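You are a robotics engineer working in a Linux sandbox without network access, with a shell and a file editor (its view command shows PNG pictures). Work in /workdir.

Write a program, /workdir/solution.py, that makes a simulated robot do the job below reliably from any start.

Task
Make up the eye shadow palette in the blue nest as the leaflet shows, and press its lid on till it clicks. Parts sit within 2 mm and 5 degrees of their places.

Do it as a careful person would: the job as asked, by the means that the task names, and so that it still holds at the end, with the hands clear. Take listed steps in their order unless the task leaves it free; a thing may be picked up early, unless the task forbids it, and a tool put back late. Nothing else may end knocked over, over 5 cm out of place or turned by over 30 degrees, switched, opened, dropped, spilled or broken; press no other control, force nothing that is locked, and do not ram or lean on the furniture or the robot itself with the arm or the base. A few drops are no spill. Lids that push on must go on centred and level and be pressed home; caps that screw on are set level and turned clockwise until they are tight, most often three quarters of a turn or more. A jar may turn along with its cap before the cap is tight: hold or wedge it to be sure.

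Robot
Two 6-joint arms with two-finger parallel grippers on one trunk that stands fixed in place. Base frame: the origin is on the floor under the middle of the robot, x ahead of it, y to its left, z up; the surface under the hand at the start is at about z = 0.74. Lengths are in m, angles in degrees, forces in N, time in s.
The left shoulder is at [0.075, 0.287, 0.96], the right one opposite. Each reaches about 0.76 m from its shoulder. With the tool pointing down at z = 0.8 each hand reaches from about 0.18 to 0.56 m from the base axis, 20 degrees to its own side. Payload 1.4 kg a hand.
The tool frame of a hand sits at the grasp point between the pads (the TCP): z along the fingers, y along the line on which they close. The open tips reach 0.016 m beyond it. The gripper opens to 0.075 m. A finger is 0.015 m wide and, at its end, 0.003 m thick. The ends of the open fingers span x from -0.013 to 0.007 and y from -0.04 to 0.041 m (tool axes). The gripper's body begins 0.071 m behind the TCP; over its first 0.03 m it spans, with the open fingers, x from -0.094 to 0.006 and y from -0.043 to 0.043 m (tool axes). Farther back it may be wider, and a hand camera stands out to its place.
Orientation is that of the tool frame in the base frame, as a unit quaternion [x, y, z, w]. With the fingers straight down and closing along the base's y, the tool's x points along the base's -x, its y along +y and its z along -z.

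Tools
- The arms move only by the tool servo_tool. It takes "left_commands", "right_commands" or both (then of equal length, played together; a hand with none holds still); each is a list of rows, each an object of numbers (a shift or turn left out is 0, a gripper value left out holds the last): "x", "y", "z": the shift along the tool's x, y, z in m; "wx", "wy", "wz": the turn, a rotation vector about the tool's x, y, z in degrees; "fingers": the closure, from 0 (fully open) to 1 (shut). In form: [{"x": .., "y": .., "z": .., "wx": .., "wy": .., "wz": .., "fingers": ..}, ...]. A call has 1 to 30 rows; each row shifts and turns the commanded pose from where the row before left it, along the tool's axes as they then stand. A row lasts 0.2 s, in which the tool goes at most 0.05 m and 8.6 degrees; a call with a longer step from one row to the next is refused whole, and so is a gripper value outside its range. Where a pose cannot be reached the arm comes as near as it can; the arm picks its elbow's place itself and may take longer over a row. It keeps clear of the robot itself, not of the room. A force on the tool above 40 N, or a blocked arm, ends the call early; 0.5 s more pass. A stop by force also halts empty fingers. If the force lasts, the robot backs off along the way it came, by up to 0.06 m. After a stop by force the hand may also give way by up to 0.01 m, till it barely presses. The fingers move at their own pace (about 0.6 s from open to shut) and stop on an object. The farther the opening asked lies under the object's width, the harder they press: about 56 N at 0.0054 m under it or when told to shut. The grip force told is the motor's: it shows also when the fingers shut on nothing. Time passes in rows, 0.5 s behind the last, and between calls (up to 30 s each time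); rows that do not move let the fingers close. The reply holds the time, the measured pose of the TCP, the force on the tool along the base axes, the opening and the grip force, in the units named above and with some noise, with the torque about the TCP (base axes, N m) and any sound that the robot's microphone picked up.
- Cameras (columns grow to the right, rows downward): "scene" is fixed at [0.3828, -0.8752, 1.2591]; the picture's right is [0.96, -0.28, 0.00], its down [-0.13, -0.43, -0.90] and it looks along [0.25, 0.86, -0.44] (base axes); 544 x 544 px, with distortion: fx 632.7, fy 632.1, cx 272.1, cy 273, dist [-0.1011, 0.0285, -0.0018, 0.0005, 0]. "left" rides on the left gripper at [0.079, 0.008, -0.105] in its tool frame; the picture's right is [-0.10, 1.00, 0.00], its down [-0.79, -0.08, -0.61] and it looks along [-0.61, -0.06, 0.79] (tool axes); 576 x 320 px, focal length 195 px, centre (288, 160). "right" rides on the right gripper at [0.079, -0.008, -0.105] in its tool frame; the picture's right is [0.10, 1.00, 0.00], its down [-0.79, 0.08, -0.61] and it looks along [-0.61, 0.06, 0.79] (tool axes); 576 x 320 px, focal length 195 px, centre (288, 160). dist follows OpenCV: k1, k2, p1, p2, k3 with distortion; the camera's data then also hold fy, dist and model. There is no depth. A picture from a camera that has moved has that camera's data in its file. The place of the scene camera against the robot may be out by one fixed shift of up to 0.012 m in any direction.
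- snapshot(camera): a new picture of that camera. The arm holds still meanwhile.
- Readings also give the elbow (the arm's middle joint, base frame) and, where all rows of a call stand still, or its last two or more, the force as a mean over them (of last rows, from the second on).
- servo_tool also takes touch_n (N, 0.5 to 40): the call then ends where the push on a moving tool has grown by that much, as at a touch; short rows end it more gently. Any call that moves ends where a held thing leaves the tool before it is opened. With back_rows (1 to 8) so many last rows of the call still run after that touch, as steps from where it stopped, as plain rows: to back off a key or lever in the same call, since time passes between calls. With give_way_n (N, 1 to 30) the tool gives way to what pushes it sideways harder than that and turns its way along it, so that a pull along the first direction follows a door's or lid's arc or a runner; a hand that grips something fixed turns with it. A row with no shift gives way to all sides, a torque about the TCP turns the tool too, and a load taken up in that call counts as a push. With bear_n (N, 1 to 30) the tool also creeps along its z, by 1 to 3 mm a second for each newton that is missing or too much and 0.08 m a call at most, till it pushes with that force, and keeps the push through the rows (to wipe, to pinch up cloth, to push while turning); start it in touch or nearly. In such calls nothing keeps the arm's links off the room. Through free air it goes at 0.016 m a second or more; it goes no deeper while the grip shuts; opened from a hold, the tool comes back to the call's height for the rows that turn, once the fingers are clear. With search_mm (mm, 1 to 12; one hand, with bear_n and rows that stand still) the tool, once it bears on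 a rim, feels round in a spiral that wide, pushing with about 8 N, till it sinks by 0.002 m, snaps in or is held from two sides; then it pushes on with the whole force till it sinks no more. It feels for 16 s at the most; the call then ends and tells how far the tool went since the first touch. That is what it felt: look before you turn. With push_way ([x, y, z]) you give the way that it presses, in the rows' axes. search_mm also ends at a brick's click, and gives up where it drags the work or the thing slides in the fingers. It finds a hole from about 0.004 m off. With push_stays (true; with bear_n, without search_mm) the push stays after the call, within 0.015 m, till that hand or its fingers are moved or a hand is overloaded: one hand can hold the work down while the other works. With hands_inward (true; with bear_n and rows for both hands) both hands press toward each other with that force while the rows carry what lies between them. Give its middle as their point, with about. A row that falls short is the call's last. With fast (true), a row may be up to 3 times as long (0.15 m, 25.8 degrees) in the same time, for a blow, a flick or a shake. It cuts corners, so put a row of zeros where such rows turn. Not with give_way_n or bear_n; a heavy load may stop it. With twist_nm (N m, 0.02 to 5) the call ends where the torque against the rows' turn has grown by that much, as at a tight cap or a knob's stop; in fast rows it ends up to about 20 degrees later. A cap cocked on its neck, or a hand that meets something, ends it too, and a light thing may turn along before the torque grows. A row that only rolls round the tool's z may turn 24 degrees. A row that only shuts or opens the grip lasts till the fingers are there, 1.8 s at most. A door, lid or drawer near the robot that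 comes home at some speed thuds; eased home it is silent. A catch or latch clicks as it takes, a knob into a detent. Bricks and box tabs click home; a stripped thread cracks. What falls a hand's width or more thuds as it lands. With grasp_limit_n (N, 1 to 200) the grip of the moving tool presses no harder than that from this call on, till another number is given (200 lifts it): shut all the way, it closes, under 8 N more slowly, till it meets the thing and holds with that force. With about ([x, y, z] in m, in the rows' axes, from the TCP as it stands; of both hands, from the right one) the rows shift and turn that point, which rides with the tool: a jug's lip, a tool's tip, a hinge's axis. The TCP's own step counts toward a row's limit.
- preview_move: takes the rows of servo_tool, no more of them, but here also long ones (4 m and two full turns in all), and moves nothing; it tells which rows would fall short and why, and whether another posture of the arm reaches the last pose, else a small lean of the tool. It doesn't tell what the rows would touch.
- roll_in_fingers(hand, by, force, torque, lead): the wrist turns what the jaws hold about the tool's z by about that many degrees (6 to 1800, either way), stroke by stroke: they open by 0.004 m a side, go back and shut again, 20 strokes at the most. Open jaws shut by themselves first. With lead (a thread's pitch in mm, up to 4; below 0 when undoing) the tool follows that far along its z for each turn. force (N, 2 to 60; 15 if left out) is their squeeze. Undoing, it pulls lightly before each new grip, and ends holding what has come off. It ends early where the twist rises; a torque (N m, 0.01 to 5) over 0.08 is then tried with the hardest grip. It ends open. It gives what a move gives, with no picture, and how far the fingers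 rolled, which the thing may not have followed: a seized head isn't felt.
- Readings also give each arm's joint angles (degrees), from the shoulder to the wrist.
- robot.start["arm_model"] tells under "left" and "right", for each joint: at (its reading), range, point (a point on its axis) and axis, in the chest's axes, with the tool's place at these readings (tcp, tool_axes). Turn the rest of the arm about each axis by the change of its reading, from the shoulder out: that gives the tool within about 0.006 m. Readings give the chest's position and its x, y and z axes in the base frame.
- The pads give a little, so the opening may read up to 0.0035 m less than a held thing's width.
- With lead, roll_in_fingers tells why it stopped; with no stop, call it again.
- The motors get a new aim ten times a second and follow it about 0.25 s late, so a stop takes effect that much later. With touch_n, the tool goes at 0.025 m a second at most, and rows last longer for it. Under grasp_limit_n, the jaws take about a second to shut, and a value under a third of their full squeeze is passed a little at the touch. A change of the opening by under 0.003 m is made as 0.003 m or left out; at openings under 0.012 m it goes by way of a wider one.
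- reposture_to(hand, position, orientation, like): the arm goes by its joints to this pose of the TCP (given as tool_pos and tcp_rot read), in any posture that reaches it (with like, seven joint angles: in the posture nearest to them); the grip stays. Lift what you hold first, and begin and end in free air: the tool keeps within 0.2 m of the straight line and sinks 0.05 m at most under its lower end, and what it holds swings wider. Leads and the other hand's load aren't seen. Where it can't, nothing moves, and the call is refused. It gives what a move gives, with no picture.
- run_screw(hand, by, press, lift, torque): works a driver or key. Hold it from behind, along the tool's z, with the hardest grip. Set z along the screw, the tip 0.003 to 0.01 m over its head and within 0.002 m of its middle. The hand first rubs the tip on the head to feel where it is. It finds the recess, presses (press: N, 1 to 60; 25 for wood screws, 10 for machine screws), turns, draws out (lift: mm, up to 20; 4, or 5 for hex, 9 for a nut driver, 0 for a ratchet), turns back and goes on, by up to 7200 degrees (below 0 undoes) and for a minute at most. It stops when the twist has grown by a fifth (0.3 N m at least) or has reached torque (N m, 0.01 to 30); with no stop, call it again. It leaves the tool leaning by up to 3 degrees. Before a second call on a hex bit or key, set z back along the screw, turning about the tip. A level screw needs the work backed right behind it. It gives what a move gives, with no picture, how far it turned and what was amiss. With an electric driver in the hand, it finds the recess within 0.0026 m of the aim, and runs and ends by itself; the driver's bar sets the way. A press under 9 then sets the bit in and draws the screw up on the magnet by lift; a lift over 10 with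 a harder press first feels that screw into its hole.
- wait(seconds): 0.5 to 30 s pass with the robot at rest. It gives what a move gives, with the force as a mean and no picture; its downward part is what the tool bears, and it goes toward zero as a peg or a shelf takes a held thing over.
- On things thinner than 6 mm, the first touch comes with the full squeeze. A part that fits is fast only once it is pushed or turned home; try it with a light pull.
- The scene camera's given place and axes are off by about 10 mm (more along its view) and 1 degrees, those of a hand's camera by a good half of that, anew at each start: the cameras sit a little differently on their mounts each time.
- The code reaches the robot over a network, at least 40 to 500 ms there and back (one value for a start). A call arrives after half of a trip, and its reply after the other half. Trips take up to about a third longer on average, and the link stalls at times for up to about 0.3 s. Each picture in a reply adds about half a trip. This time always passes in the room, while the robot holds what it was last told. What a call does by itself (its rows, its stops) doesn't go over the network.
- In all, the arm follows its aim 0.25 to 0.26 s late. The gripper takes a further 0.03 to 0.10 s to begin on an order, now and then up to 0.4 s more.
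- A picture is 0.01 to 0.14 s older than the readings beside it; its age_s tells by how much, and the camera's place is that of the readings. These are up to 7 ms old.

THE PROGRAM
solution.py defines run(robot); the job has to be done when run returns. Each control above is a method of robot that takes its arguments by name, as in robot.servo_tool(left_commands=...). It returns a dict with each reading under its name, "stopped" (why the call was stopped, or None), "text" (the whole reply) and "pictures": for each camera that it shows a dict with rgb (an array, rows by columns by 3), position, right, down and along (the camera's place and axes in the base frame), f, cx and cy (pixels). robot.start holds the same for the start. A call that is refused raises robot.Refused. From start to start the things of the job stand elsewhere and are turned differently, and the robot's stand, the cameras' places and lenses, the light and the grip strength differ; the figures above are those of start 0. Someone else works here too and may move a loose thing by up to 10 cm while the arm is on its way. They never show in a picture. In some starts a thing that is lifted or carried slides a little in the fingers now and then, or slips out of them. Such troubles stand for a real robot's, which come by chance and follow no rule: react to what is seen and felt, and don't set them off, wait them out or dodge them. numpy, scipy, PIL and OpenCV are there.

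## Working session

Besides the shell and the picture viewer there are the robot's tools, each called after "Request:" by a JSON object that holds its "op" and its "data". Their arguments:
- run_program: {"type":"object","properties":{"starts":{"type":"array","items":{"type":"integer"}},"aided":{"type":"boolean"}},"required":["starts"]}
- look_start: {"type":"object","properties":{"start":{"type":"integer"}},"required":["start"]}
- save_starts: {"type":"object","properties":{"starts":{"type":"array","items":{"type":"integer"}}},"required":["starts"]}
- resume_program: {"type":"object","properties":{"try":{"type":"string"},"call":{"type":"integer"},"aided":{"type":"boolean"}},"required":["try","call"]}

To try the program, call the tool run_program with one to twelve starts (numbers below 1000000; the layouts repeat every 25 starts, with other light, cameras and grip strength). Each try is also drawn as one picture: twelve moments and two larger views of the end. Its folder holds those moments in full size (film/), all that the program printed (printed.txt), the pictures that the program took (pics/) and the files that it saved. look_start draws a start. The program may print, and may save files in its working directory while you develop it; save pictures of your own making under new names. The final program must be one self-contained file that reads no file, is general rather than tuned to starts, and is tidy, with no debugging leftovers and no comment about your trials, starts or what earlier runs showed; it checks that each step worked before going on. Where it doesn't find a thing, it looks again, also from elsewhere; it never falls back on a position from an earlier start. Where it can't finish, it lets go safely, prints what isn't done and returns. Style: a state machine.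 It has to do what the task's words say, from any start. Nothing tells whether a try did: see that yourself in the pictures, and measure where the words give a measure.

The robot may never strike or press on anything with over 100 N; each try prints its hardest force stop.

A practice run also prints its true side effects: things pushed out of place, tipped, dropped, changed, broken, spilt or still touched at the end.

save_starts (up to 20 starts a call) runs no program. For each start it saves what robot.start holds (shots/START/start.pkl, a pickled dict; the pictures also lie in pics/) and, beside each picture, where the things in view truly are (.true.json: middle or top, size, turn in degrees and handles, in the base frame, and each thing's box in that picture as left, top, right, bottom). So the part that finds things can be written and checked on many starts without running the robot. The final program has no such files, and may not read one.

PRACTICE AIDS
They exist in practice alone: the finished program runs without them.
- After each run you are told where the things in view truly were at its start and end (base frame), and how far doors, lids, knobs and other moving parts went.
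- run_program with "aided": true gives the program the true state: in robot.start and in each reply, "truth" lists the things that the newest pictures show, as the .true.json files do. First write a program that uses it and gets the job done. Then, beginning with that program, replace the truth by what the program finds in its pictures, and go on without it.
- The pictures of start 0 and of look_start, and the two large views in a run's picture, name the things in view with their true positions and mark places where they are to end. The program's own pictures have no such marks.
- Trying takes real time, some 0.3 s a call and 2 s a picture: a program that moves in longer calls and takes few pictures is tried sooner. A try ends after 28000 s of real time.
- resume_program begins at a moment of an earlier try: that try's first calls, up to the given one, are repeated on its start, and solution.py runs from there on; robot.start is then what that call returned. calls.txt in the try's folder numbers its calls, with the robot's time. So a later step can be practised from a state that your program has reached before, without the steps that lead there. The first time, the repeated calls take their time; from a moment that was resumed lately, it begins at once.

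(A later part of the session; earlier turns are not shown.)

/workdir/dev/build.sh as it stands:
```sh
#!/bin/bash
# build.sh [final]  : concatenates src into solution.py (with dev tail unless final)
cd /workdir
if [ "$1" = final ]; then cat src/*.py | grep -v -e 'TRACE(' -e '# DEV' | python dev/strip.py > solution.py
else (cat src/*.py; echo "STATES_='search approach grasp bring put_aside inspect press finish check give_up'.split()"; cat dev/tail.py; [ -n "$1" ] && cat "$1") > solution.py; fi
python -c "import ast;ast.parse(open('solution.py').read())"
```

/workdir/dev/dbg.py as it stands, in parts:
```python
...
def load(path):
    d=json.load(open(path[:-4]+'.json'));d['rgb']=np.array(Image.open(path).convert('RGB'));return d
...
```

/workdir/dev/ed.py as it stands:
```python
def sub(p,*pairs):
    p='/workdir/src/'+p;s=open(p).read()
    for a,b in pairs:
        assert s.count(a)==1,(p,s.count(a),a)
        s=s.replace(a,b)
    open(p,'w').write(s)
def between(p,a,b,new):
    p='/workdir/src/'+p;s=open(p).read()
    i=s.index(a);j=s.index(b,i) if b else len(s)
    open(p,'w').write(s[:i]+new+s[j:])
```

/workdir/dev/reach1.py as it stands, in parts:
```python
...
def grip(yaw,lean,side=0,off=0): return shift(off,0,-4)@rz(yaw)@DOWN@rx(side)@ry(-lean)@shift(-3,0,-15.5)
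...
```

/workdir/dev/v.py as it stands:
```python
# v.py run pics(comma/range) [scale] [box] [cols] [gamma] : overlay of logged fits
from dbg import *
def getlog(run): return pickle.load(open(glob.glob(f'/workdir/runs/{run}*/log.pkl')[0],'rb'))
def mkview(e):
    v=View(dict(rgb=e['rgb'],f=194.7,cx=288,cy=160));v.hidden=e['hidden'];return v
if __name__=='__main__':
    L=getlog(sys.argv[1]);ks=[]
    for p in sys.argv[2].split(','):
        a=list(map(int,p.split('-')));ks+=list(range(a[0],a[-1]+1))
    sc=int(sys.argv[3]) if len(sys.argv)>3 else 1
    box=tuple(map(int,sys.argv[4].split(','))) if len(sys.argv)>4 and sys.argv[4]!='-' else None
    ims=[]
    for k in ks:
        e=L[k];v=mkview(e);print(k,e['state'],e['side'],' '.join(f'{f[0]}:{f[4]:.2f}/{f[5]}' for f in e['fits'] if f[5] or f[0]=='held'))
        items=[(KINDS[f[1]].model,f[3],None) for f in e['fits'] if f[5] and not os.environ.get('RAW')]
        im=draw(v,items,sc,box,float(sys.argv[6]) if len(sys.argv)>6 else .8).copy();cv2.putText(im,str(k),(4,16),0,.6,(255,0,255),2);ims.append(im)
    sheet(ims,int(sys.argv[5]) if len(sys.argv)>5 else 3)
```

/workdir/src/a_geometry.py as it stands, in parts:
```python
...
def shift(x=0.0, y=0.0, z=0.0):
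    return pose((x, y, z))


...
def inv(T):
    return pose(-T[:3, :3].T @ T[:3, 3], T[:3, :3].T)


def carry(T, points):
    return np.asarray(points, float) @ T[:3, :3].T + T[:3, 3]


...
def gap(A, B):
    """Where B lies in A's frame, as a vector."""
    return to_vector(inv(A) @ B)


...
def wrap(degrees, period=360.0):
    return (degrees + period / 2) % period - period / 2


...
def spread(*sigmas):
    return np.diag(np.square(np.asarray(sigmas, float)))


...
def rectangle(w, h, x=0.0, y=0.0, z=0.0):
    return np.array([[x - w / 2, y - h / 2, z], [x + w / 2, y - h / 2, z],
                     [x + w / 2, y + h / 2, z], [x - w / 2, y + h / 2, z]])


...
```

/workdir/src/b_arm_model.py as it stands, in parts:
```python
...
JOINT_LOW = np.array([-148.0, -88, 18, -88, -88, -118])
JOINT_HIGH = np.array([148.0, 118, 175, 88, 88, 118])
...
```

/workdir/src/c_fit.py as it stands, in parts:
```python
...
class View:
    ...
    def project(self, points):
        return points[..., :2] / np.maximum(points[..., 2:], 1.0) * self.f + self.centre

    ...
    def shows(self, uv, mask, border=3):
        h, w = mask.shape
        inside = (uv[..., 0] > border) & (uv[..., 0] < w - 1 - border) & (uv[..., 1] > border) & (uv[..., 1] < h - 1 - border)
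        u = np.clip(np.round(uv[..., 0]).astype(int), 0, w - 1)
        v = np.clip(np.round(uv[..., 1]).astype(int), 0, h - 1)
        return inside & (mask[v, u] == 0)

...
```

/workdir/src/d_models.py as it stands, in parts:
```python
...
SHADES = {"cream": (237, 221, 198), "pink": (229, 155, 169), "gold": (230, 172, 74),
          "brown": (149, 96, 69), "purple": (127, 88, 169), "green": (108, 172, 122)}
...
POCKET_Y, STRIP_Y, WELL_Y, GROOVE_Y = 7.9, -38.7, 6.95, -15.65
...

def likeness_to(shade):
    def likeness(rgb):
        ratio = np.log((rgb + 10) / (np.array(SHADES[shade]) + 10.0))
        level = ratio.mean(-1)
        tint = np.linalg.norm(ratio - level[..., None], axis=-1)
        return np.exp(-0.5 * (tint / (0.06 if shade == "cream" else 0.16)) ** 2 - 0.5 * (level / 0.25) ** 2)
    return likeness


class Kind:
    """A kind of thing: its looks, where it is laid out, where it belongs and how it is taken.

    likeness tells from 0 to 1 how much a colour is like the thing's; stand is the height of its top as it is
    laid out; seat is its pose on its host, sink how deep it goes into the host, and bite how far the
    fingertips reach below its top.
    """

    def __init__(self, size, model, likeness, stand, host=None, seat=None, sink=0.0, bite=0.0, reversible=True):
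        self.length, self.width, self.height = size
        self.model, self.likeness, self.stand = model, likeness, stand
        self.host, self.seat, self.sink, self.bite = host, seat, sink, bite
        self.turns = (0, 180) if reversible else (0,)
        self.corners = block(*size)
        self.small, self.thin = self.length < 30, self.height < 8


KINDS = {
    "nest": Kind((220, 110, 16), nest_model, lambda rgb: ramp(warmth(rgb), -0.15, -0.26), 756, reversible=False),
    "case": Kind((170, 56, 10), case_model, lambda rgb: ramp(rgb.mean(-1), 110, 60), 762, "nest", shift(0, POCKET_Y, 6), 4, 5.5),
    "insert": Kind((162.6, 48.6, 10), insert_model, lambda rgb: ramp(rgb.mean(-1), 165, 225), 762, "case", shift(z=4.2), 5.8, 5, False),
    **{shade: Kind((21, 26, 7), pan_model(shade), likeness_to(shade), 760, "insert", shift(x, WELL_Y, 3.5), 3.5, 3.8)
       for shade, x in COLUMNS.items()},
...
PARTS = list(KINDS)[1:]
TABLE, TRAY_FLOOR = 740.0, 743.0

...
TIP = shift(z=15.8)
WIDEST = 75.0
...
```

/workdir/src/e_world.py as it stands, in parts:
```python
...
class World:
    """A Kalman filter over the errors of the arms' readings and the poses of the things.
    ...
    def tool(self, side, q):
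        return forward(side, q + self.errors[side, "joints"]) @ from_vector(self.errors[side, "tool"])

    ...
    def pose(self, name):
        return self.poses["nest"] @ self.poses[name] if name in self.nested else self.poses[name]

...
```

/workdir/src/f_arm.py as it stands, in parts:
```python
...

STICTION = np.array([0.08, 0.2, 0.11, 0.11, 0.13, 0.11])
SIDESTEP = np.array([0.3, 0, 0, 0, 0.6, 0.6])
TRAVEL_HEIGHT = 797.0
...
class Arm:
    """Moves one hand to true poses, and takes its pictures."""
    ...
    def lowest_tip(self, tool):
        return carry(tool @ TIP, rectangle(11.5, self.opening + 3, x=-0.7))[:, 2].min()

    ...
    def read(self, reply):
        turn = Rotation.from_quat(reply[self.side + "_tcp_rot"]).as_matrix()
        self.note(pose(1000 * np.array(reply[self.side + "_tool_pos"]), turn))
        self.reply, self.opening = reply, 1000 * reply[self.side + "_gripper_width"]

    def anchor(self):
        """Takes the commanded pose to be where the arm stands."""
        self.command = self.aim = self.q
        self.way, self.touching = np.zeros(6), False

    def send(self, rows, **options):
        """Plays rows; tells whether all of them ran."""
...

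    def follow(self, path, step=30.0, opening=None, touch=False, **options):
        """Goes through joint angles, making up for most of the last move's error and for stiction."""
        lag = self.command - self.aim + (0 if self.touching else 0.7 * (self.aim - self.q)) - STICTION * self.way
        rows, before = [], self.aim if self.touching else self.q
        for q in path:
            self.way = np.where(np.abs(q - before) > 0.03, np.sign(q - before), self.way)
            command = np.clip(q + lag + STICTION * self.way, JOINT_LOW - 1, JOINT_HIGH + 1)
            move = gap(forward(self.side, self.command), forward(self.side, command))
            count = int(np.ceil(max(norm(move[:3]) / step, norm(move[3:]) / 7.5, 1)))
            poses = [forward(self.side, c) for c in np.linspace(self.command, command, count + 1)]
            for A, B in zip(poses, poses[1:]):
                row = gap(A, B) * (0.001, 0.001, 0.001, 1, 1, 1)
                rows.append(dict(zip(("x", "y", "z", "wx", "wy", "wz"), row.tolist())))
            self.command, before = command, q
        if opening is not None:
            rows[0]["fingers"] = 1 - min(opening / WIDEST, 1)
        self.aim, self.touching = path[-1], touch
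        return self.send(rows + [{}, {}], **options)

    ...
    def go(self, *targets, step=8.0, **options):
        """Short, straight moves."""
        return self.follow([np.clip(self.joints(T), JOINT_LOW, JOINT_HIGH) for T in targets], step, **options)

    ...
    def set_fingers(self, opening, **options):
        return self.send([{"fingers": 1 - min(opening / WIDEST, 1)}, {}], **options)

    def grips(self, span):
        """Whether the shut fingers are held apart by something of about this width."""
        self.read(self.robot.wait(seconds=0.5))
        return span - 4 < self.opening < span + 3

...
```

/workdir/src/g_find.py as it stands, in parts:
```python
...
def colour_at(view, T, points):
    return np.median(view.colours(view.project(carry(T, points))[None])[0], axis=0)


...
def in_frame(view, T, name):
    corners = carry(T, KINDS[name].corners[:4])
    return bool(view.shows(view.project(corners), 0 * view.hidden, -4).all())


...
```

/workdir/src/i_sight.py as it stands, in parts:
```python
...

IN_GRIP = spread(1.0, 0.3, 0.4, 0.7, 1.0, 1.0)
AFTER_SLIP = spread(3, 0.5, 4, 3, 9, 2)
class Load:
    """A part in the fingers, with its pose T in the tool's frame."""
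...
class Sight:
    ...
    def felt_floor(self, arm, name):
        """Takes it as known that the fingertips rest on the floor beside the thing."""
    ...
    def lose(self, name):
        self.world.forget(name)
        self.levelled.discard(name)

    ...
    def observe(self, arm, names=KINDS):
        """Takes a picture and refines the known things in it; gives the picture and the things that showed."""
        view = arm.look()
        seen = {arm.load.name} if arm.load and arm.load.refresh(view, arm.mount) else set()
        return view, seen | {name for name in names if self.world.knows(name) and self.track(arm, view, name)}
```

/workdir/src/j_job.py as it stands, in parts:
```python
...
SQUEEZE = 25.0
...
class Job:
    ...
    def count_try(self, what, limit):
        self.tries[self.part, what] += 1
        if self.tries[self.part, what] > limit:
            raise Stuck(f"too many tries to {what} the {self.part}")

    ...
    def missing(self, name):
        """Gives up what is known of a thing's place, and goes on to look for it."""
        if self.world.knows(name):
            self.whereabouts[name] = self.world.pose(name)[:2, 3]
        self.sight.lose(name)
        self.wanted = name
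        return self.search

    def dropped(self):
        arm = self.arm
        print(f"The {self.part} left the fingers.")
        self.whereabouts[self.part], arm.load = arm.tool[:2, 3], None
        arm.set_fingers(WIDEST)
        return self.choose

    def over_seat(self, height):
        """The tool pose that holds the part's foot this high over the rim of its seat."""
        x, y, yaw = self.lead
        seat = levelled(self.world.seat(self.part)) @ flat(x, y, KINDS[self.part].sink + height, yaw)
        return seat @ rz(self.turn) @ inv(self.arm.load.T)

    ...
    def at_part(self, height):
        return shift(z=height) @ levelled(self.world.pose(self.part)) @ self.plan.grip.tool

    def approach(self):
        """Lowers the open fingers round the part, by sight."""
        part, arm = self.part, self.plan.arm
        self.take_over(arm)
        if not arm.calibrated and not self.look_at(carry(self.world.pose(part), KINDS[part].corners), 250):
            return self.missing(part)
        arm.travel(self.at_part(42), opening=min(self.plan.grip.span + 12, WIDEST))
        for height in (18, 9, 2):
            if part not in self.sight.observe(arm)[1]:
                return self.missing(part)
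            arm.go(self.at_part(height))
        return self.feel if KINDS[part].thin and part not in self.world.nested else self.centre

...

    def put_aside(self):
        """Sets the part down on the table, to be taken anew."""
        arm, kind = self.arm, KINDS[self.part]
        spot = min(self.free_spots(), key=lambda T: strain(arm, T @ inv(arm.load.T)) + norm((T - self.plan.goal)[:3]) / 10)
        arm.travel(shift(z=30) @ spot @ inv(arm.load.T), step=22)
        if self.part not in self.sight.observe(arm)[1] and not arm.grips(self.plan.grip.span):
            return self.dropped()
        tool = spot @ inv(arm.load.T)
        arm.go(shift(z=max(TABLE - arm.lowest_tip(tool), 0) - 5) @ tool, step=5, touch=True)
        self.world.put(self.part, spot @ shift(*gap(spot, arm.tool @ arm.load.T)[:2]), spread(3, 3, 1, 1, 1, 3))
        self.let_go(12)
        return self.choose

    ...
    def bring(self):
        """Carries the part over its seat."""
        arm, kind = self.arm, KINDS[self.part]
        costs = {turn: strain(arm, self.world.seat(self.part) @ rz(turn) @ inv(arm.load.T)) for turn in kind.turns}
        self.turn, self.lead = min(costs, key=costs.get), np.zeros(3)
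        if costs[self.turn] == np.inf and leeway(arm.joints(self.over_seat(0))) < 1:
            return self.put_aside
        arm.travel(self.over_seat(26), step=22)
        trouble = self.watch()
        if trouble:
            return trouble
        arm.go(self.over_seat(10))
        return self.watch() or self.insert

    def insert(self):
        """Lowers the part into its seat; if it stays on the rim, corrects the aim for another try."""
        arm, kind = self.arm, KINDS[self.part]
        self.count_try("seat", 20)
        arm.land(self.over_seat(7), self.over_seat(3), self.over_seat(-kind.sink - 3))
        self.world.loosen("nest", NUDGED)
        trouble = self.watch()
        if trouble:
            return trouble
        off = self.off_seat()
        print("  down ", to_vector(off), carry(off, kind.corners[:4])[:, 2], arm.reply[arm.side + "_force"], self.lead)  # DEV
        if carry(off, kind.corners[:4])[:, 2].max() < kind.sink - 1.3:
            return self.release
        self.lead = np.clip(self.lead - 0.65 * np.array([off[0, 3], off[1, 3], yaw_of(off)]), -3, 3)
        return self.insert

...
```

Request:
{"op": "resume_program", "data": {"try": "015_start3", "call": 186, "aided": true}}

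```text
start 3: the program ran to its end; ended at 280 s after 3 calls; force stops 0; side effects: none; picture: runs/016_start3/film.png
truly, at the start (base frame, m): palette nest middle [0.439, -0.026, 0.748], turned 49.0 degrees; palette case middle [0.413, 0.27, 0.757], turned -70.0 degrees; palette insert middle [0.496, 0.3, 0.757], turned -70.0 degrees; eye shadow pan middle [0.619, -0.268, 0.756], turned -93.0 degrees; eye shadow pan middle [0.616, -0.336, 0.756], turned -93.0 degrees; eye shadow pan middle [0.613, -0.403, 0.756], turned -93.0 degrees; eye shadow pan middle [0.54, -0.264, 0.756], turned -93.0 degrees; eye shadow pan middle [0.536, -0.332, 0.756], turned -93.0 degrees; eye shadow pan middle [0.533, -0.4, 0.756], turned -93.0 degrees; shadow applicator middle [0.451, -0.328, 0.756], turned -93.0 degrees; palette lid middle [0.579, 0.331, 0.757], turned -70.0 degrees; yellow t-shirt middle [0.31, -0.686, 0.775], its own corners (two of the hem, then the upper outer ends) [[0.305, -0.767, 0.742], [0.287, -0.691, 0.741], [0.408, -0.67, 0.741], [0.237, -0.747, 0.743]], the middle of its top edge [0.362, -0.594, 0.742], 17% lying open; first palette tray middle [0.496, 0.3, 0.75], turned -70.0 degrees; second palette tray middle [0.531, -0.332, 0.746], turned -93.0 degrees
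truly, at the end (base frame, m): palette nest middle [0.439, -0.026, 0.748], turned 49.0 degrees; palette case middle [0.433, -0.021, 0.757], turned -131.0 degrees; palette insert middle [0.434, -0.021, 0.761], turned 49.0 degrees; eye shadow pan middle [0.619, -0.268, 0.756], turned -93.0 degrees; eye shadow pan middle [0.385, -0.066, 0.765], turned -131.0 degrees; eye shadow pan middle [0.613, -0.403, 0.756], turned -93.0 degrees; eye shadow pan middle [0.404, -0.046, 0.765], turned -131.0 degrees; eye shadow pan middle [0.536, -0.332, 0.756], turned -93.0 degrees; eye shadow pan middle [0.526, -0.4, 0.756], turned -93.0 degrees; shadow applicator middle [0.451, -0.328, 0.756], turned -93.0 degrees; palette lid middle [0.579, 0.331, 0.757], turned -70.0 degrees; second palette tray middle [0.531, -0.332, 0.746], turned -93.0 degrees; palette leaflet middle [0.808, -0.404, 0.873], turned -90.0 degrees; first palette tray middle [0.496, 0.3, 0.75], turned -70.0 degrees; first tester stand tray middle [0.46, -0.626, 0.551], turned -90.0 degrees; lipstick tester middle [0.56, -0.7, 0.588], turned -90.0 degrees
truly, parts that move: gift box lid turns from 0 (shut) to 115 (open) degrees: 110 at the start, 110 to 110 on the way, 110 at the end
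276.7 [0.5313, -0.4037, 0.777] 0.0381 0.1 [0.5, 0.3, -0.2] [([0.533, -0.4, 0.756], -93.0, 0)]
279.5 [0.5312, -0.4044, 0.7811] 0.0 25.8 [0.1, -0.4, 0.1] [([0.526, -0.4, 0.756], -93.0, 0)]
time_s: 279.5
left_tool_pos: [0.2819, 0.3875, 0.9548]
left_tcp_rot: [0.003, 1.0, 0.012, 0.021]
left_force: [-0.4, -0.2, -0.2]
left_mean force: [-0.09, 0.07, -0.25]
left_wrist_torque: [0.03, -0.03, 0.0]
left_gripper_width: 0.0521
left_grasp_force: 0.0
left_joint angles: [-17.8, -0.5, 0.0, 110.5, 67.3, 90.5, -18.2]
left_elbow: [0.0768, 0.305, 1.2243]
right_tool_pos: [0.5312, -0.4044, 0.7811]
right_tcp_rot: [-0.674, 0.738, -0.03, -0.007]
right_force: [0.1, -0.4, 0.1]
right_mean force: [0.35, -0.24, -0.11]
right_wrist_torque: [-0.02, -0.04, -0.02]
right_gripper_width: 0.0
right_grasp_force: 25.8
right_joint angles: [-6.3, 54.9, 0.0, 70.6, 52.5, 92.8, -91.1]
right_elbow: [0.2941, -0.326, 1.1121]
right joints allow a turn about the tool's z of: [210.0, -20.0]
chest position: [0.0, 0.0001, 0.9601]
chest axes: [[1.0, 0.0, 0.0], [0.0, 1.0, 0.0], [0.0, 0.0, 1.0]]
[([0.619, -0.268, 0.756], -93.0, 0), ([0.385, -0.066, 0.765], -131.0, 0), ([0.613, -0.403, 0.756], -93.0, 0), ([0.404, -0.046, 0.765], -131.0, 0), ([0.536, -0.332, 0.756], -93.0, 0), ([0.526, -0.4, 0.756], -93.0, 0)]
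```

```bash
cd /workdir && cat > dev/x2.py <<'E'

def run(robot):
    w=World();arm=Arm(robot,w,'right')
    def do(tag,rows,**k):
        a=arm.tool;t=arm.reply['time_s'];arm.send(rows,**k);print('   ',tag,(arm.tool-a)[:3,3],round(arm.reply['time_s']-t,1),end=';')
    up=lambda d:[{'z':-d/3000}]*3+[{},{}]
    do('lift',up(60));print()
    for rep in range(2):
      for d in (10,-10):
        for tag,rows,k in (('still',[{}]*12,{}),('shut',[{'fingers':1.0},{}],dict(grasp_limit_n=25)),('part',[{'fingers':.62},{}],{}),('ramp',[{'fingers':f} for f in np.linspace(.55,.7,6)]+[{}],{}),('tiny',[{'fingers':.7,'x':1e-5},{'x':1e-5},{}],{})):
            do('open',[{'fingers':.5},{}]);do('back',up(-d));do('go%d'%d,up(d));do(tag,rows,**k);do('again',[{}]*3);print()
E
dev/build.sh dev/x2.py
```

```text
(no output)
```

Request:
{"op": "resume_program", "data": {"try": "015_start3", "call": 186, "aided": true}}

```text
start 3: the program ran to its end; ended at 434 s after 101 calls; force stops 0; side effects: none; picture: runs/017_start3/film.png
truly, at the start (base frame, m): palette nest middle [0.439, -0.026, 0.748], turned 49.0 degrees; palette case middle [0.413, 0.27, 0.757], turned -70.0 degrees; palette insert middle [0.496, 0.3, 0.757], turned -70.0 degrees; eye shadow pan middle [0.619, -0.268, 0.756], turned -93.0 degrees; eye shadow pan middle [0.616, -0.336, 0.756], turned -93.0 degrees; eye shadow pan middle [0.613, -0.403, 0.756], turned -93.0 degrees; eye shadow pan middle [0.54, -0.264, 0.756], turned -93.0 degrees; eye shadow pan middle [0.536, -0.332, 0.756], turned -93.0 degrees; eye shadow pan middle [0.533, -0.4, 0.756], turned -93.0 degrees; shadow applicator middle [0.451, -0.328, 0.756], turned -93.0 degrees; palette lid middle [0.579, 0.331,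 0.757], turned -70.0 degrees; yellow t-shirt middle [0.31, -0.686, 0.775], its own corners (two of the hem, then the upper outer ends) [[0.305, -0.767, 0.742], [0.287, -0.691, 0.741], [0.408, -0.67, 0.741], [0.237, -0.747, 0.743]], the middle of its top edge [0.362, -0.594, 0.742], 17% lying open; first palette tray middle [0.496, 0.3, 0.75], turned -70.0 degrees; second palette tray middle [0.531, -0.332, 0.746], turned -93.0 degrees
truly, at the end (base frame, m): palette nest middle [0.439, -0.026, 0.748], turned 49.0 degrees; palette case middle [0.433, -0.021, 0.757], turned -131.0 degrees; palette insert middle [0.434, -0.021, 0.761], turned 49.0 degrees; eye shadow pan middle [0.619, -0.268, 0.756], turned -93.0 degrees; eye shadow pan middle [0.385, -0.066, 0.765], turned -131.0 degrees; eye shadow pan middle [0.613, -0.403, 0.756], turned -93.0 degrees; eye shadow pan middle [0.404, -0.046, 0.765], turned -131.0 degrees; eye shadow pan middle [0.536, -0.332, 0.756], turned -93.0 degrees; eye shadow pan middle [0.533, -0.4, 0.756], turned -93.0 degrees; shadow applicator middle [0.451, -0.328, 0.756], turned -93.0 degrees; palette lid middle [0.579, 0.331, 0.757], turned -70.0 degrees; second palette tray middle [0.531, -0.332, 0.746], turned -93.0 degrees; palette leaflet middle [0.808, -0.404, 0.873], turned -90.0 degrees; first palette tray middle [0.496, 0.3, 0.75], turned -70.0 degrees; yellow t-shirt middle [0.31, -0.686, 0.775], its own corners (two of the hem, then the upper outer ends) [[0.305, -0.767, 0.742], [0.287, -0.691, 0.741], [0.408, -0.67, 0.741], [0.237, -0.747, 0.743]], the middle of its top edge [0.362, -0.594, 0.742], 17% lying open; first tester stand tray middle [0.46, -0.626, 0.551], turned -90.0 degrees
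;
    open [0.4 0.  0.8] 1.0;    back [ 1.2 -0.4 -5.6] 1.6;    go10 [-1.4  0.5  3.1] 1.6;    ramp [0.4 0.5 2.7] 2.8;    again [ 0.1 -0.  -0. ] 1.2;
    open [-0.6 -0.2 -1. ] 1.2;    back [ 2.3 -0.8 -3.4] 1.6;    go10 [-0.6  0.8  3.3] 1.6;    tiny [0.3 0.3 2. ] 1.6;    again [-0.1  0.  -0.2] 1.2;
    open [-0.1  0.  -0. ] 1.1;    back [-1.7  0.   4.1] 1.6;    go-10 [ 0.  -0.5 -3.9] 1.6;    still [-0.   0.  -0.1] 3.0;    again [0. 0. 0.] 1.2;
    open [-0.1  0.   0. ] 1.0;    back [-0.3  0.6  4.9] 1.5;    go-10 [ 2.4 -0.8 -1.9] 1.6;    shut [-0.3 -0.1 -2.2] 2.6;    again [0. 0. 0.] 1.2;
    open [ 0.3 -0.   0. ] 1.2;    back [-2.4  0.5  3.4] 1.6;    go-10 [ 0.7  0.1 -2.1] 1.6;    part [-0.   0.2 -0.3] 1.2;    again [ 0.1 -0.  -0. ] 1.2;
    open [-0.1 -0.4  0.1] 1.0;    back [0.3 0.1 4.6] 1.6;    go-10 [ 2.1 -0.4 -1.9] 1.5;    ramp [-0.5 -0.4 -1.3] 2.1;    again [0. 0. 0.] 1.2;
    open [-0.2  0.6 -1.6] 1.2;    back [-1.4  0.4  4.2] 1.5;    go-10 [ 0.3 -0.2 -4.3] 1.6;    tiny [-0.1  0.3 -0.1] 1.8;    again [0. 0. 0.] 1.2;
    open [ 0.  -0.4 -0.3] 1.0;    back [ 0.3 -0.  -7.5] 1.6;    go10 [-0.8  0.5  3.3] 1.6;    still [0.1 0.  0.1] 3.0;    again [0.1 0.  0.1] 1.2;
    open [0. 0. 0.] 1.0;    back [ 0.7 -1.  -3.6] 1.6;    go10 [-1.1  0.5  3. ] 1.6;    shut [0.4 0.  3.4] 2.6;    again [0. 0. 0.] 1.2;
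    open [0.  0.1 0.1] 1.2;    back [ 1.9 -0.2 -4.9] 1.5;    go10 [-1.1  0.6  2.8] 1.6;    part [-0.  -0.1  0.4] 1.2;    again [0. 0. 0.] 1.2;
    open [-0.2  0.1  0. ] 1.2;    back [ 1.2 -0.8 -3.1] 1.6;    go10 [-1.7  0.3  1.5] 1.6;    ramp [0.8 0.  2.6] 2.7;    again [0. 0. 0.] 1.2;
    open [-0.  -0.2  0. ] 1.2;    back [-0.2 -0.4 -5.2] 1.6;    go10 [-1.1  0.4  1.9] 1.6;    tiny [-0.5  0.   1.2] 2.3;    again [0. 0. 0.] 1.2;
    open [0.2 0.  2.4] 1.1;    back [0.6 0.7 7.9] 1.6;    go-10 [ 0.1 -0.3 -5. ] 1.6;    still [ 0.   0.  -0.1] 3.0;    again [-0.1  0.   0. ] 1.2;
    open [-0.   0.  -0.1] 1.0;    back [-0.4  0.2  3.3] 1.6;    go-10 [ 2.1 -0.5 -1. ] 1.6;    shut [-1.   0.4 -3.7] 2.6;    again [0. 0. 0.] 1.2;
    open [-0.2 -0.5 -0. ] 1.3;    back [-1.1  0.6  4.3] 1.6;    go-10 [ 1.8 -0.1 -1.9] 1.6;    part [-1.2 -0.4 -2.5] 1.2;    again [-0.1  0.  -0.1] 1.2;
    open [ 0.1 -0.1  0.4] 1.2;    back [0.  0.8 5.5] 1.6;    go-10 [ 1.3 -0.8 -3.2] 1.6;    ramp [-1.3  0.1 -2.5] 3.0;    again [-0.   0.   0.1] 1.2;
    open [ 0.  -0.1 -0.1] 1.2;    back [-0.1  0.7  5.4] 1.6;    go-10 [ 1.  -0.2 -3.8] 1.6;    tiny [-0.9  0.  -2.5] 2.1;    again [0.1 0.  0.1] 1.2;
```

```bash
cd /workdir
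cat > dev/x2.py <<'E'

def run(robot):
    w=World();arm=Arm(robot,w,'right')
    def do(tag,rows,**k):
        a=arm.tool;t=arm.reply['time_s'];arm.send(rows,**k)
        if tag: print(' ',tag,(arm.tool-a)[:3,3],end=';')
    up=lambda d:[{'z':-d/3000}]*3+[{},{}]
    do('',up(60));do('',[{'fingers':.5},{}])
    def wig(key,a,n): return [{key:a/2}]+[{key:a*(-1)**(k+1)} for k in range(2*n-1)]+[{key:a/2}]
    for tag,rows in (('roll1',wig('wz',1,7)),('roll.3',wig('wz',.3,7)),('z.5',wig('z',.0005,7)),('z2',wig('z',.002,7)),('y1',wig('y',.001,7)),('y.3',wig('y',.0003,7))):
      for d in (10,-10):
            do('',up(-d));do('go%d'%d,up(d));do(tag,rows);do('2nd',rows);do('3rd',rows);do('shut',[{'fingers':1.0},{}],grasp_limit_n=25);do('',[{'fingers':.5},{}]);print(arm.tool[:3,3])
E
dev/build.sh dev/x2.py
```

```text
(no output)
```

Request:
{"op": "resume_program", "data": {"try": "015_start3", "call": 186, "aided": true}}

```text
start 3: the program ran to its end; ended at 493 s after 86 calls; force stops 0; side effects: none; picture: runs/018_start3/film.png
truly, at the start (base frame, m): palette nest middle [0.439, -0.026, 0.748], turned 49.0 degrees; palette case middle [0.413, 0.27, 0.757], turned -70.0 degrees; palette insert middle [0.496, 0.3, 0.757], turned -70.0 degrees; eye shadow pan middle [0.619, -0.268, 0.756], turned -93.0 degrees; eye shadow pan middle [0.616, -0.336, 0.756], turned -93.0 degrees; eye shadow pan middle [0.613, -0.403, 0.756], turned -93.0 degrees; eye shadow pan middle [0.54, -0.264, 0.756], turned -93.0 degrees; eye shadow pan middle [0.536, -0.332, 0.756], turned -93.0 degrees; eye shadow pan middle [0.533, -0.4, 0.756], turned -93.0 degrees; shadow applicator middle [0.451, -0.328, 0.756], turned -93.0 degrees; palette lid middle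 [0.579, 0.331, 0.757], turned -70.0 degrees; yellow t-shirt middle [0.31, -0.686, 0.775], its own corners (two of the hem, then the upper outer ends) [[0.305, -0.767, 0.742], [0.287, -0.691, 0.741], [0.408, -0.67, 0.741], [0.237, -0.747, 0.743]], the middle of its top edge [0.362, -0.594, 0.742], 17% lying open; first palette tray middle [0.496, 0.3, 0.75], turned -70.0 degrees; second palette tray middle [0.531, -0.332, 0.746], turned -93.0 degrees
truly, at the end (base frame, m): palette nest middle [0.439, -0.026, 0.748], turned 49.0 degrees; palette case middle [0.433, -0.021, 0.757], turned -131.0 degrees; palette insert middle [0.434, -0.021, 0.761], turned 49.0 degrees; eye shadow pan middle [0.619, -0.268, 0.756], turned -93.0 degrees; eye shadow pan middle [0.385, -0.066, 0.765], turned -131.0 degrees; eye shadow pan middle [0.613, -0.403, 0.756], turned -93.0 degrees; eye shadow pan middle [0.404, -0.046, 0.765], turned -131.0 degrees; eye shadow pan middle [0.536, -0.332, 0.756], turned -93.0 degrees; eye shadow pan middle [0.533, -0.4, 0.756], turned -93.0 degrees; shadow applicator middle [0.451, -0.328, 0.756], turned -93.0 degrees; palette lid middle [0.579, 0.331, 0.757], turned -70.0 degrees; second palette tray middle [0.531, -0.332, 0.746], turned -93.0 degrees; palette leaflet middle [0.808, -0.404, 0.873], turned -90.0 degrees; first palette tray middle [0.496, 0.3, 0.75], turned -70.0 degrees; yellow t-shirt middle [0.31, -0.686, 0.775], its own corners (two of the hem, then the upper outer ends) [[0.305, -0.767, 0.742], [0.287, -0.691, 0.741], [0.408, -0.67, 0.741], [0.237, -0.747, 0.743]], the middle of its top edge [0.362, -0.594, 0.742], 17% lying open; first tester stand tray middle [0.46, -0.626, 0.551], turned -90.0 degrees
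  go10 [-0.2 -0.7  4.9];  roll1 [-0.3  0.1  2.1];  2nd [ 0.8 -1.2  2.2];  3rd [-0.5  1.3 -1. ];  shut [-0.2 -0.  -1.4];[ 528.  -401.5  839.3]
  go-10 [ 0.4 -0.4 -3.7];  roll1 [ 1.1  0.4 -1.1];  2nd [-1.4  0.  -0.8];  3rd [0.2 1.3 0.1];  shut [ 0.1 -1.  -0.8];[ 528.8 -401.8  839.8]
  go10 [-1.8  0.4  2.3];  roll.3 [ 0.9 -0.5  1.6];  2nd [-0.3  0.  -0.2];  3rd [0. 0. 0.];  shut [ 0.5 -0.1  1.5];[ 529.7 -402.7  840.6]
  go-10 [ 1.4 -0.6 -2.5];  roll.3 [-1.3  0.7 -1.8];  2nd [-0.4 -0.2 -1.4];  3rd [ 1.1 -0.4  1.3];  shut [ 0.1  0.4 -1.1];[ 529.  -402.1  840.4]
  go10 [-1.6 -0.2  2.2];  z.5 [0.  0.4 0.3];  2nd [0.1 0.  0.1];  3rd [0.  0.  0.1];  shut [0.1 0.6 2.1];[ 529.1 -401.9  840.5]
  go-10 [ 2.2 -1.3 -2.8];  z.5 [-0.9  0.6 -1.8];  2nd [ 0.3 -0.1 -0.1];  3rd [-1.   0.1 -1.4];  shut [1.4 0.2 1.5];[ 529.3 -402.7  842.2]
  go10 [1.3 0.4 5.5];  z2 [-0.7 -0.3  1.1];  2nd [-0.5  1.  -0.7];  3rd [-0.3 -0.8  0.5];  shut [0.3 0.2 0.8];[ 529.1 -402.3  841.8]
  go-10 [ 0.8 -0.3 -3.5];  z2 [ 0.2 -0.2 -0. ];  2nd [1.1 0.8 0.3];  3rd [-0.2 -0.6 -0. ];  shut [-0.2 -0.3 -0.7];[ 528.8 -402.2  841.4]
  go10 [-0.4 -0.   4.6];  y1 [-1.8  1.  -1.2];  2nd [ 0.1 -0.2  0.2];  3rd [0.7 0.1 1. ];  shut [-0.1 -0.5  0.4];[ 528.7 -401.9  840.7]
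  go-10 [ 1.5 -0.9 -2.8];  y1 [-0.9  0.1 -1.9];  2nd [ 0.4  0.2 -0.1];  3rd [-0.4  0.2 -0.3];  shut [-0.1  0.3 -1. ];[ 529.  -401.5  841. ]
  go10 [-0.4  0.5  4.6];  y.3 [-0.3 -0.1 -0.6];  2nd [-0.   0.   0.1];  3rd [-0.1 -0.3 -0.1];  shut [-0.2  0.1  0.7];[ 529.5 -402.   840.8]
  go-10 [-0.3 -0.3 -5. ];  y.3 [ 0.2  0.4 -1. ];  2nd [ 0.6 -0.4  0.7];  3rd [0.7 0.  1.1];  shut [-0.2 -0.  -1.5];[ 529.8 -402.3  841.4]
```

```bash
cd /workdir/dev && cat > t9.py <<'E'
from v import *
import collections
S=collections.defaultdict(list)
def hcb(c):
    x,y=c[...,0]-(c[...,1]+c[...,2])/2,(c[...,1]-c[...,2])*.866
    return np.degrees(np.arctan2(y,x)),np.hypot(x,y),c.mean(-1)
for run in sys.argv[1:]:
  for fn in glob.glob(f'/workdir/runs/{run}*/log.pkl'):
    for e in pickle.load(open(fn,'rb')):
        v=mkview(e)
        for f in e['fits']:
            if f[1] in SHADES and f[0]!='held' and f[4]>.8 and f[5]>15 and in_frame(v,f[3],f[1]) and v.shows(v.project(carry(f[3],rectangle(12,15))),v.hidden).all():
                S[f[1]].append(hcb(colour_at(v,f[3],np.vstack([rectangle(12, 15), rectangle(5, 6)]))))
for n in SHADES:
    print(n,len(S[n]),np.array(hcb(np.array(SHADES[n],float))));print(np.percentile(S[n],[0,5,50,95,100],axis=0).T)
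E
python t9.py 012 013 015
```

```text
cream 100 [ 35.92  33.96 218.67]
[[ 33.59  34.26  35.46  37.92  46.56]
 [ 33.42  34.76  37.53  41.21  45.79]
 [127.25 143.4  220.77 235.27 239.68]]
pink 18 [-10.26  68.09 184.33]
[[-11.27 -11.21 -10.14  -9.72  -9.68]
 [ 61.08  62.84  68.08  75.63  80.86]
 [135.19 141.24 179.2  205.47 209.26]]
gold 8 [ 38.42 136.57 158.67]
[[ 37.19  37.35  40.6   41.41  41.48]
 [129.06 129.43 137.36 150.98 155.74]
 [105.15 105.76 137.3  175.53 178.87]]
brown 38 [ 19.37  70.49 104.67]
[[19.51 20.73 22.02 23.15 23.82]
 [63.06 63.67 69.18 74.9  79.3 ]
 [63.58 68.28 74.98 91.69 99.26]]
purple 22 [-91.23  70.16 128.  ]
[[-93.1  -92.79 -92.07 -91.09 -88.64]
 [ 55.48  55.93  74.63  80.28  80.41]
 [108.65 112.8  152.2  162.73 163.68]]
green 28 [132.01  58.27 134.  ]
[[129.3  129.48 130.37 131.28 131.3 ]
 [ 56.15  56.24  60.47  65.55  68.63]
 [112.35 116.56 132.01 149.91 159.4 ]]
```

```bash
cd /workdir && python - <<'E'
exec(open('/workdir/dev/ed.py').read())
between('d_models.py','def likeness_to','class Kind','''def hue_chroma_level(rgb):
    x, y = rgb[..., 0] - (rgb[..., 1] + rgb[..., 2]) / 2, 0.866 * (rgb[..., 1] - rgb[..., 2])
    return np.degrees(np.arctan2(y, x)), np.log(np.hypot(x, y) + 1), np.log(np.abs(rgb.mean(-1)) + 1)


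def likeness_to(shade):
    def likeness(rgb):
        hue, chroma, level = (a - b for a, b in zip(hue_chroma_level(rgb), hue_chroma_level(np.array(SHADES[shade], float))))
        return np.exp(-0.5 * ((wrap(hue) / (15 if shade == "cream" else 10)) ** 2 + (chroma / 0.35) ** 2 + (level / 0.45) ** 2))
    return likeness


''')
sub('d_models.py',('TABLE, TRAY_FLOOR = 740.0, 743.0','TABLE, TRAY_FLOOR = 740.0, 744.0'),('3.5, 3.8)','3.5, 4.0)'),('shift(0, POCKET_Y, 6), 4, 5.5)','shift(0, POCKET_Y, 6), 4, 5.3)'),('4.2, 6)','4.2, 5.5)'),('5.8, 5, False','5.8, 5.3, False'))
sub('f_arm.py',("STICTION = np.array([0.08, 0.2, 0.11, 0.11, 0.13, 0.11])\n","DITHER = [{\"wz\": 0.3}] + [{\"wz\": -0.6}, {\"wz\": 0.6}] * 8 + [{\"wz\": -0.3}]\n"),
("        self.way, self.touching = np.zeros(6), False","        self.touching = False"))
between('f_arm.py','    def follow','            move = gap(forward','''    def follow(self, path, step=30.0, opening=None, touch=False, dither=False, **options):
        """Goes through joint angles, making up for most of the last free move's error.

        touch says that the move may end on something; dither shakes the joints' friction out at its end.
        """
        lag, rows = self.command - self.aim + (0 if self.touching else 0.7 * (self.aim - self.q)), []
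        for q in path:
            command = np.clip(q + lag, JOINT_LOW - 1, JOINT_HIGH + 1)
''')
sub('f_arm.py',("self.command, before = command, q","self.command = command"),("return self.send(rows + [{}, {}], **options)","return self.send(rows + DITHER * dither + [{}, {}], **options)"))
between('j_job.py','        for height in (18, 9, 2):','    def put_aside','''        for height in (18, 8):
            if part not in self.sight.observe(arm)[1]:
                return self.missing(part)
            arm.go(self.at_part(height), dither=height < 10)
        return self.feel if KINDS[part].thin and part not in self.world.nested else self.centre

    def feel(self):
        """Lowers the fingertips onto the floor beside a thin part, to know how deep they will grip it."""
        part, arm = self.part, self.arm
        if part not in self.sight.observe(arm)[1]:
            return self.missing(part)
        depth = 21 if self.world.pose(part)[2, 3] > KINDS[part].stand - 5 else 12
        for target in (self.at_part(-depth - more) for more in (0, 6, 12)):
            arm.go(target, step=4, touch=True)
            if arm.lowest_tip(arm.tool) > arm.lowest_tip(target) + 5:
                self.sight.felt_floor(arm, part)
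                break
        arm.go(self.at_part(0), step=5, dither=True)
        return self.centre

    def centre(self):
        """Corrects the open fingers' place until they stand evenly round the part, at the right depth."""
        arm = self.arm
        for patience in np.arange(1, 2.5, 0.15):
            if self.part not in self.sight.observe(arm)[1]:
                return self.missing(self.part)
            target = self.at_part(0)
            error = gap(target @ TIP, arm.tool @ TIP)
            rise = (arm.tool @ TIP - target @ TIP)[2, 3]
            print("  off", error, round(rise, 1))  # DEV
            if abs(error[0]) < 2 * patience and abs(error[1]) < 1.3 * patience and abs(rise) < 0.8 * patience:
                return self.grasp
            arm.go(target, dither=True, opening=min(self.plan.grip.span + 8, WIDEST))
        arm.go(self.at_part(30))
        return self.choose

    def grasp(self):
        """Shuts the fingers, checks the grip's width and depth, and lifts the part straight up."""
        arm, part, span = self.arm, self.part, self.plan.grip.span
        self.count_try("grip", 12)
        before = arm.tool  # DEV
        arm.set_fingers(0, grasp_limit_n=SQUEEZE)
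        print("  width", arm.opening, arm.reply[arm.side + "_grasp_force"], "moved", (arm.tool - before)[:3, 3])  # DEV
        if not arm.grips(span):
            arm.set_fingers(span + 12)
            arm.go(shift(z=30) @ arm.tool)
            return self.missing(part)
        arm.go(shift(z=-5) @ arm.tool, touch=True)
        rise = (arm.tool @ TIP - self.at_part(0) @ TIP)[2, 3]
        print("  rise", round(rise, 1))  # DEV
        if abs(rise) > (1.3 if KINDS[part].thin else 2.0):
            arm.go(self.at_part(0), opening=span + 8, dither=True)
            return self.centre
        lying = inv(arm.tool) @ self.world.pose(part)
        lying[1, 3] = 0
        self.sight.lose(part)
        arm.load = Load(part, lying)
        arm.go(shift(z=12) @ arm.tool, shift(z=30) @ arm.tool)
        if part not in self.sight.observe(arm, [])[1] and not arm.grips(span):
            return self.dropped()
        print("  in hand", gap(lying, arm.load.T))  # DEV
        return self.bring if self.direct else self.put_aside

''')
sub('j_job.py',("        if carry(off, kind.corners[:4])[:, 2].max() < kind.sink - 1.3:","""        stop = max(0, kind.sink - kind.height + (arm.tool @ arm.load.T)[2, 3] - arm.lowest_tip(arm.tool))
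        if carry(off, kind.corners[:4])[:, 2].max() < (kind.sink + stop) / 2 + 0.3:"""),
("arm.go(self.over_seat(10))","arm.go(self.over_seat(8), step=4, dither=True)"),
("self.over_seat(-kind.sink - 3))","self.over_seat(-kind.sink - 5))"))
sub('i_sight.py',("IN_GRIP = spread(1.0, 0.3, 0.4,","IN_GRIP = spread(1.5, 0.3, 0.4,"))
E
dev/build.sh
```

```text
(no output)
```

Request:
{"op": "run_program", "data": {"starts": [3], "aided": true}}

```text
start 3: the program ran to its end; ended at 629 s after 304 calls; force stops 0; side effects: none; picture: runs/019_start3/film.png
truly, at the start (base frame, m): palette nest middle [0.439, -0.026, 0.748], turned 49.0 degrees; palette case middle [0.413, 0.27, 0.757], turned -70.0 degrees; palette insert middle [0.496, 0.3, 0.757], turned -70.0 degrees; eye shadow pan middle [0.619, -0.268, 0.756], turned -93.0 degrees; eye shadow pan middle [0.616, -0.336, 0.756], turned -93.0 degrees; eye shadow pan middle [0.613, -0.403, 0.756], turned -93.0 degrees; eye shadow pan middle [0.54, -0.264, 0.756], turned -93.0 degrees; eye shadow pan middle [0.536, -0.332, 0.756], turned -93.0 degrees; eye shadow pan middle [0.533, -0.4, 0.756], turned -93.0 degrees; shadow applicator middle [0.451, -0.328, 0.756], turned -93.0 degrees; palette lid middle [0.579, 0.331, 0.757], turned -70.0 degrees; yellow t-shirt middle [0.31, -0.686, 0.775], its own corners (two of the hem, then the upper outer ends) [[0.305, -0.767, 0.742], [0.287, -0.691, 0.741], [0.408, -0.67, 0.741], [0.237, -0.747, 0.743]], the middle of its top edge [0.362, -0.594, 0.742], 17% lying open; first palette tray middle [0.496, 0.3, 0.75], turned -70.0 degrees; second palette tray middle [0.531, -0.332, 0.746], turned -93.0 degrees
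truly, at the end (base frame, m): palette nest middle [0.439, -0.026, 0.748], turned 49.0 degrees; palette case middle [0.434, -0.02, 0.757], turned -131.0 degrees; palette insert middle [0.434, -0.021, 0.761], turned 50.0 degrees; eye shadow pan middle [0.62, -0.268, 0.756], turned -93.0 degrees; eye shadow pan middle [0.386, -0.066, 0.765], turned -129.0 degrees; eye shadow pan middle [0.613, -0.404, 0.756], turned -93.0 degrees; eye shadow pan middle [0.565, -0.266, 0.748], turned -95.0 degrees; eye shadow pan middle [0.536, -0.332, 0.756], turned -93.0 degrees; eye shadow pan middle [0.533, -0.4, 0.756], turned -93.0 degrees; shadow applicator middle [0.451, -0.328, 0.756], turned -93.0 degrees; palette lid middle [0.579, 0.331, 0.757], turned -70.0 degrees; second palette tray middle [0.531, -0.332, 0.746], turned -93.0 degrees; palette leaflet middle [0.808, -0.404, 0.873], turned -90.0 degrees; first palette tray middle [0.496, 0.3, 0.75], turned -70.0 degrees; gift box middle [0.19, 0.74, 0.885], turned 0.0 degrees; small parcel middle [0.4, 0.8, 0.9], turned 0.0 degrees
truly, parts that move: gift box lid turns from 0 (shut) to 115 (open) degrees: 110 at the start, 110 to 110 on the way, 110 at the end
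 off [ 4.4  0.5  3.7 -0.1  0.6  0. ] -4.7
  off [-0.7  0.4  0.  -0.1 -0.3  0. ] 0.1
[grasp cream c90 p39]
  width 0.0 29.8 moved [2.2 0.  4.3]
[search cream c94 p39]
  plan right 8 True (270, 16, 0, 0)
[approach cream c98 p41]
  felt 15.0 1.0
  off [ 1.2 -0.9  1.5 -0.   0.1  0.1] -1.7
  off [-1.6 -1.1 -1.1 -0.1 -0.3  0.1] 1.5
  off [-2.3 -0.9 -2.3 -0.1 -0.3  0. ] 2.8
  off [-2.6 -0.9 -3.2  0.  -0.3  0.2] 3.8
  off [ 1.6 -0.2  1.6  0.1  0.3 -0.1] -2.0
  off [ 2.1 -0.1  1.6  0.   0.4 -0.1] -2.1
  off [-0.2 -0.   0.5  0.  -0.2 -0.1] -0.4
[grasp cream c119 p51]
  width 0.0 31.4 moved [1.6 0.9 4.8]
[search cream c123 p51]
  plan right 8 True (270, 16, 0, 0)
[approach cream c127 p53]
  felt 15.0 1.0
  off [ 1.6 -0.2  3.1 -0.1  0.2  0.1] -3.5
  off [-1.8 -0.4 -1.4  0.  -0.2 -0. ] 1.8
  off [ 2.7 -0.7  1.9  0.1  0.4  0.2] -2.6
  off [-3.5 -0.9 -3.6  0.1 -0.6  0. ] 4.4
  off [ 0.7 -0.9 -0.2  0.   0.3 -0. ] 0.1
[grasp cream c144 p61]
  width 20.0 21.8 moved [ 0.1  1.7 -0.2]
  rise -0.5
  in hand [ 0.  -0.4  0.1  0.  -0.  -0. ]
[bring cream c149 p62]
  down  [ 1.4  1.5  5.8 -0.4  0.   0.2] [5.9 5.9 5.7 5.7] [-1.8, -1.5, 3.4] [0. 0. 0.]
  down  [-0.   0.8  1.2  3.8 -0.3 -0. ] [0.3 0.4 2.1 2. ] [-0.5, 0.0, 3.3] [-0.9 -1.  -0.2]
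  lies  [-0.1  0.1 -0.2  0.6  0.1  0.6]
[search pink c162 p67]
  plan right 0 True (0, 0, 0, 0)
[approach pink c166 p69]
  felt 15.4 0.6
  off [-0.   1.4  5.1 -0.3  0.  -0.1] -5.1
  off [-0.3  1.   1.4 -0.3 -0.  -0.1] -1.4
  off [-0.2  1.   1.  -0.1 -0.1 -0. ] -1.0
[grasp pink c179 p75]
  width 0.0 25.1 moved [1.1 0.3 3.8]
[search pink c183 p75]
  plan right 0 True (0, 0, 0, 0)
[approach pink c187 p77]
  felt 0.2 6.8
[search pink c196 p81]
  plan right 0 True (0, 0, 0, 0)
[approach pink c200 p83]
  felt 0.5 6.5
[search pink c209 p87]
  plan right 0 True (0, 0, 0, 0)
[approach pink c213 p89]
  felt 1.1 5.9
[search pink c222 p93]
  plan right 0 True (0, 0, 0, 0)
[approach pink c226 p95]
  felt 1.2 5.8
[search pink c235 p99]
  plan right 0 True (0, 0, 0, 0)
[approach pink c239 p101]
  felt 1.5 5.5
[search pink c248 p105]
  plan right 0 True (0, 0, 0, 0)
[approach pink c252 p107]
  felt 1.8 5.2
[search pink c261 p111]
  plan right 0 True (0, 0, 0, 0)
[approach pink c265 p113]
  felt 1.8 5.2
[search pink c274 p117]
  plan right 0 True (0, 0, 0, 0)
[approach pink c278 p119]
  felt 1.9 5.1
[search pink c287 p123]
  plan right 0 True (0, 0, 0, 0)
[approach pink c291 p125]
  felt 2.0 5.0
[search pink c300 p129]
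Not done: too many tries to reach the pink
```

```bash
cd /workdir && cat > dev/x2.py <<'E'

def run(robot):
    def p(tag,r): print(tag,r['time_s'],r['right_tool_pos'],r['right_gripper_width'],r['right_grasp_force'],r['right_force'])
    def t():
        r=robot.snapshot(camera='right');print([(t['centre'],t['yaw'],t['tilt']) for t in r.get('truth',[]) if 'pan' in t['name'] and t['centre'][1]<-.39 and t['centre'][0]<.56])
    p('w',robot.wait(seconds=0.5))
    for w,lim in ((31,200),(27.5,200),(24,200),(31,200),(23,200),(31,200),(21,200),(31,200),(0,10),(31,200),(0,18),(31,200),(0,25),(31,200),(0,50),(31,200)):
        p((w,lim),robot.servo_tool(right_commands=[{'fingers':1-w/75},{},{}],grasp_limit_n=lim))
        if w<27: t()
E
dev/build.sh dev/x2.py
```

```text
(no output)
```

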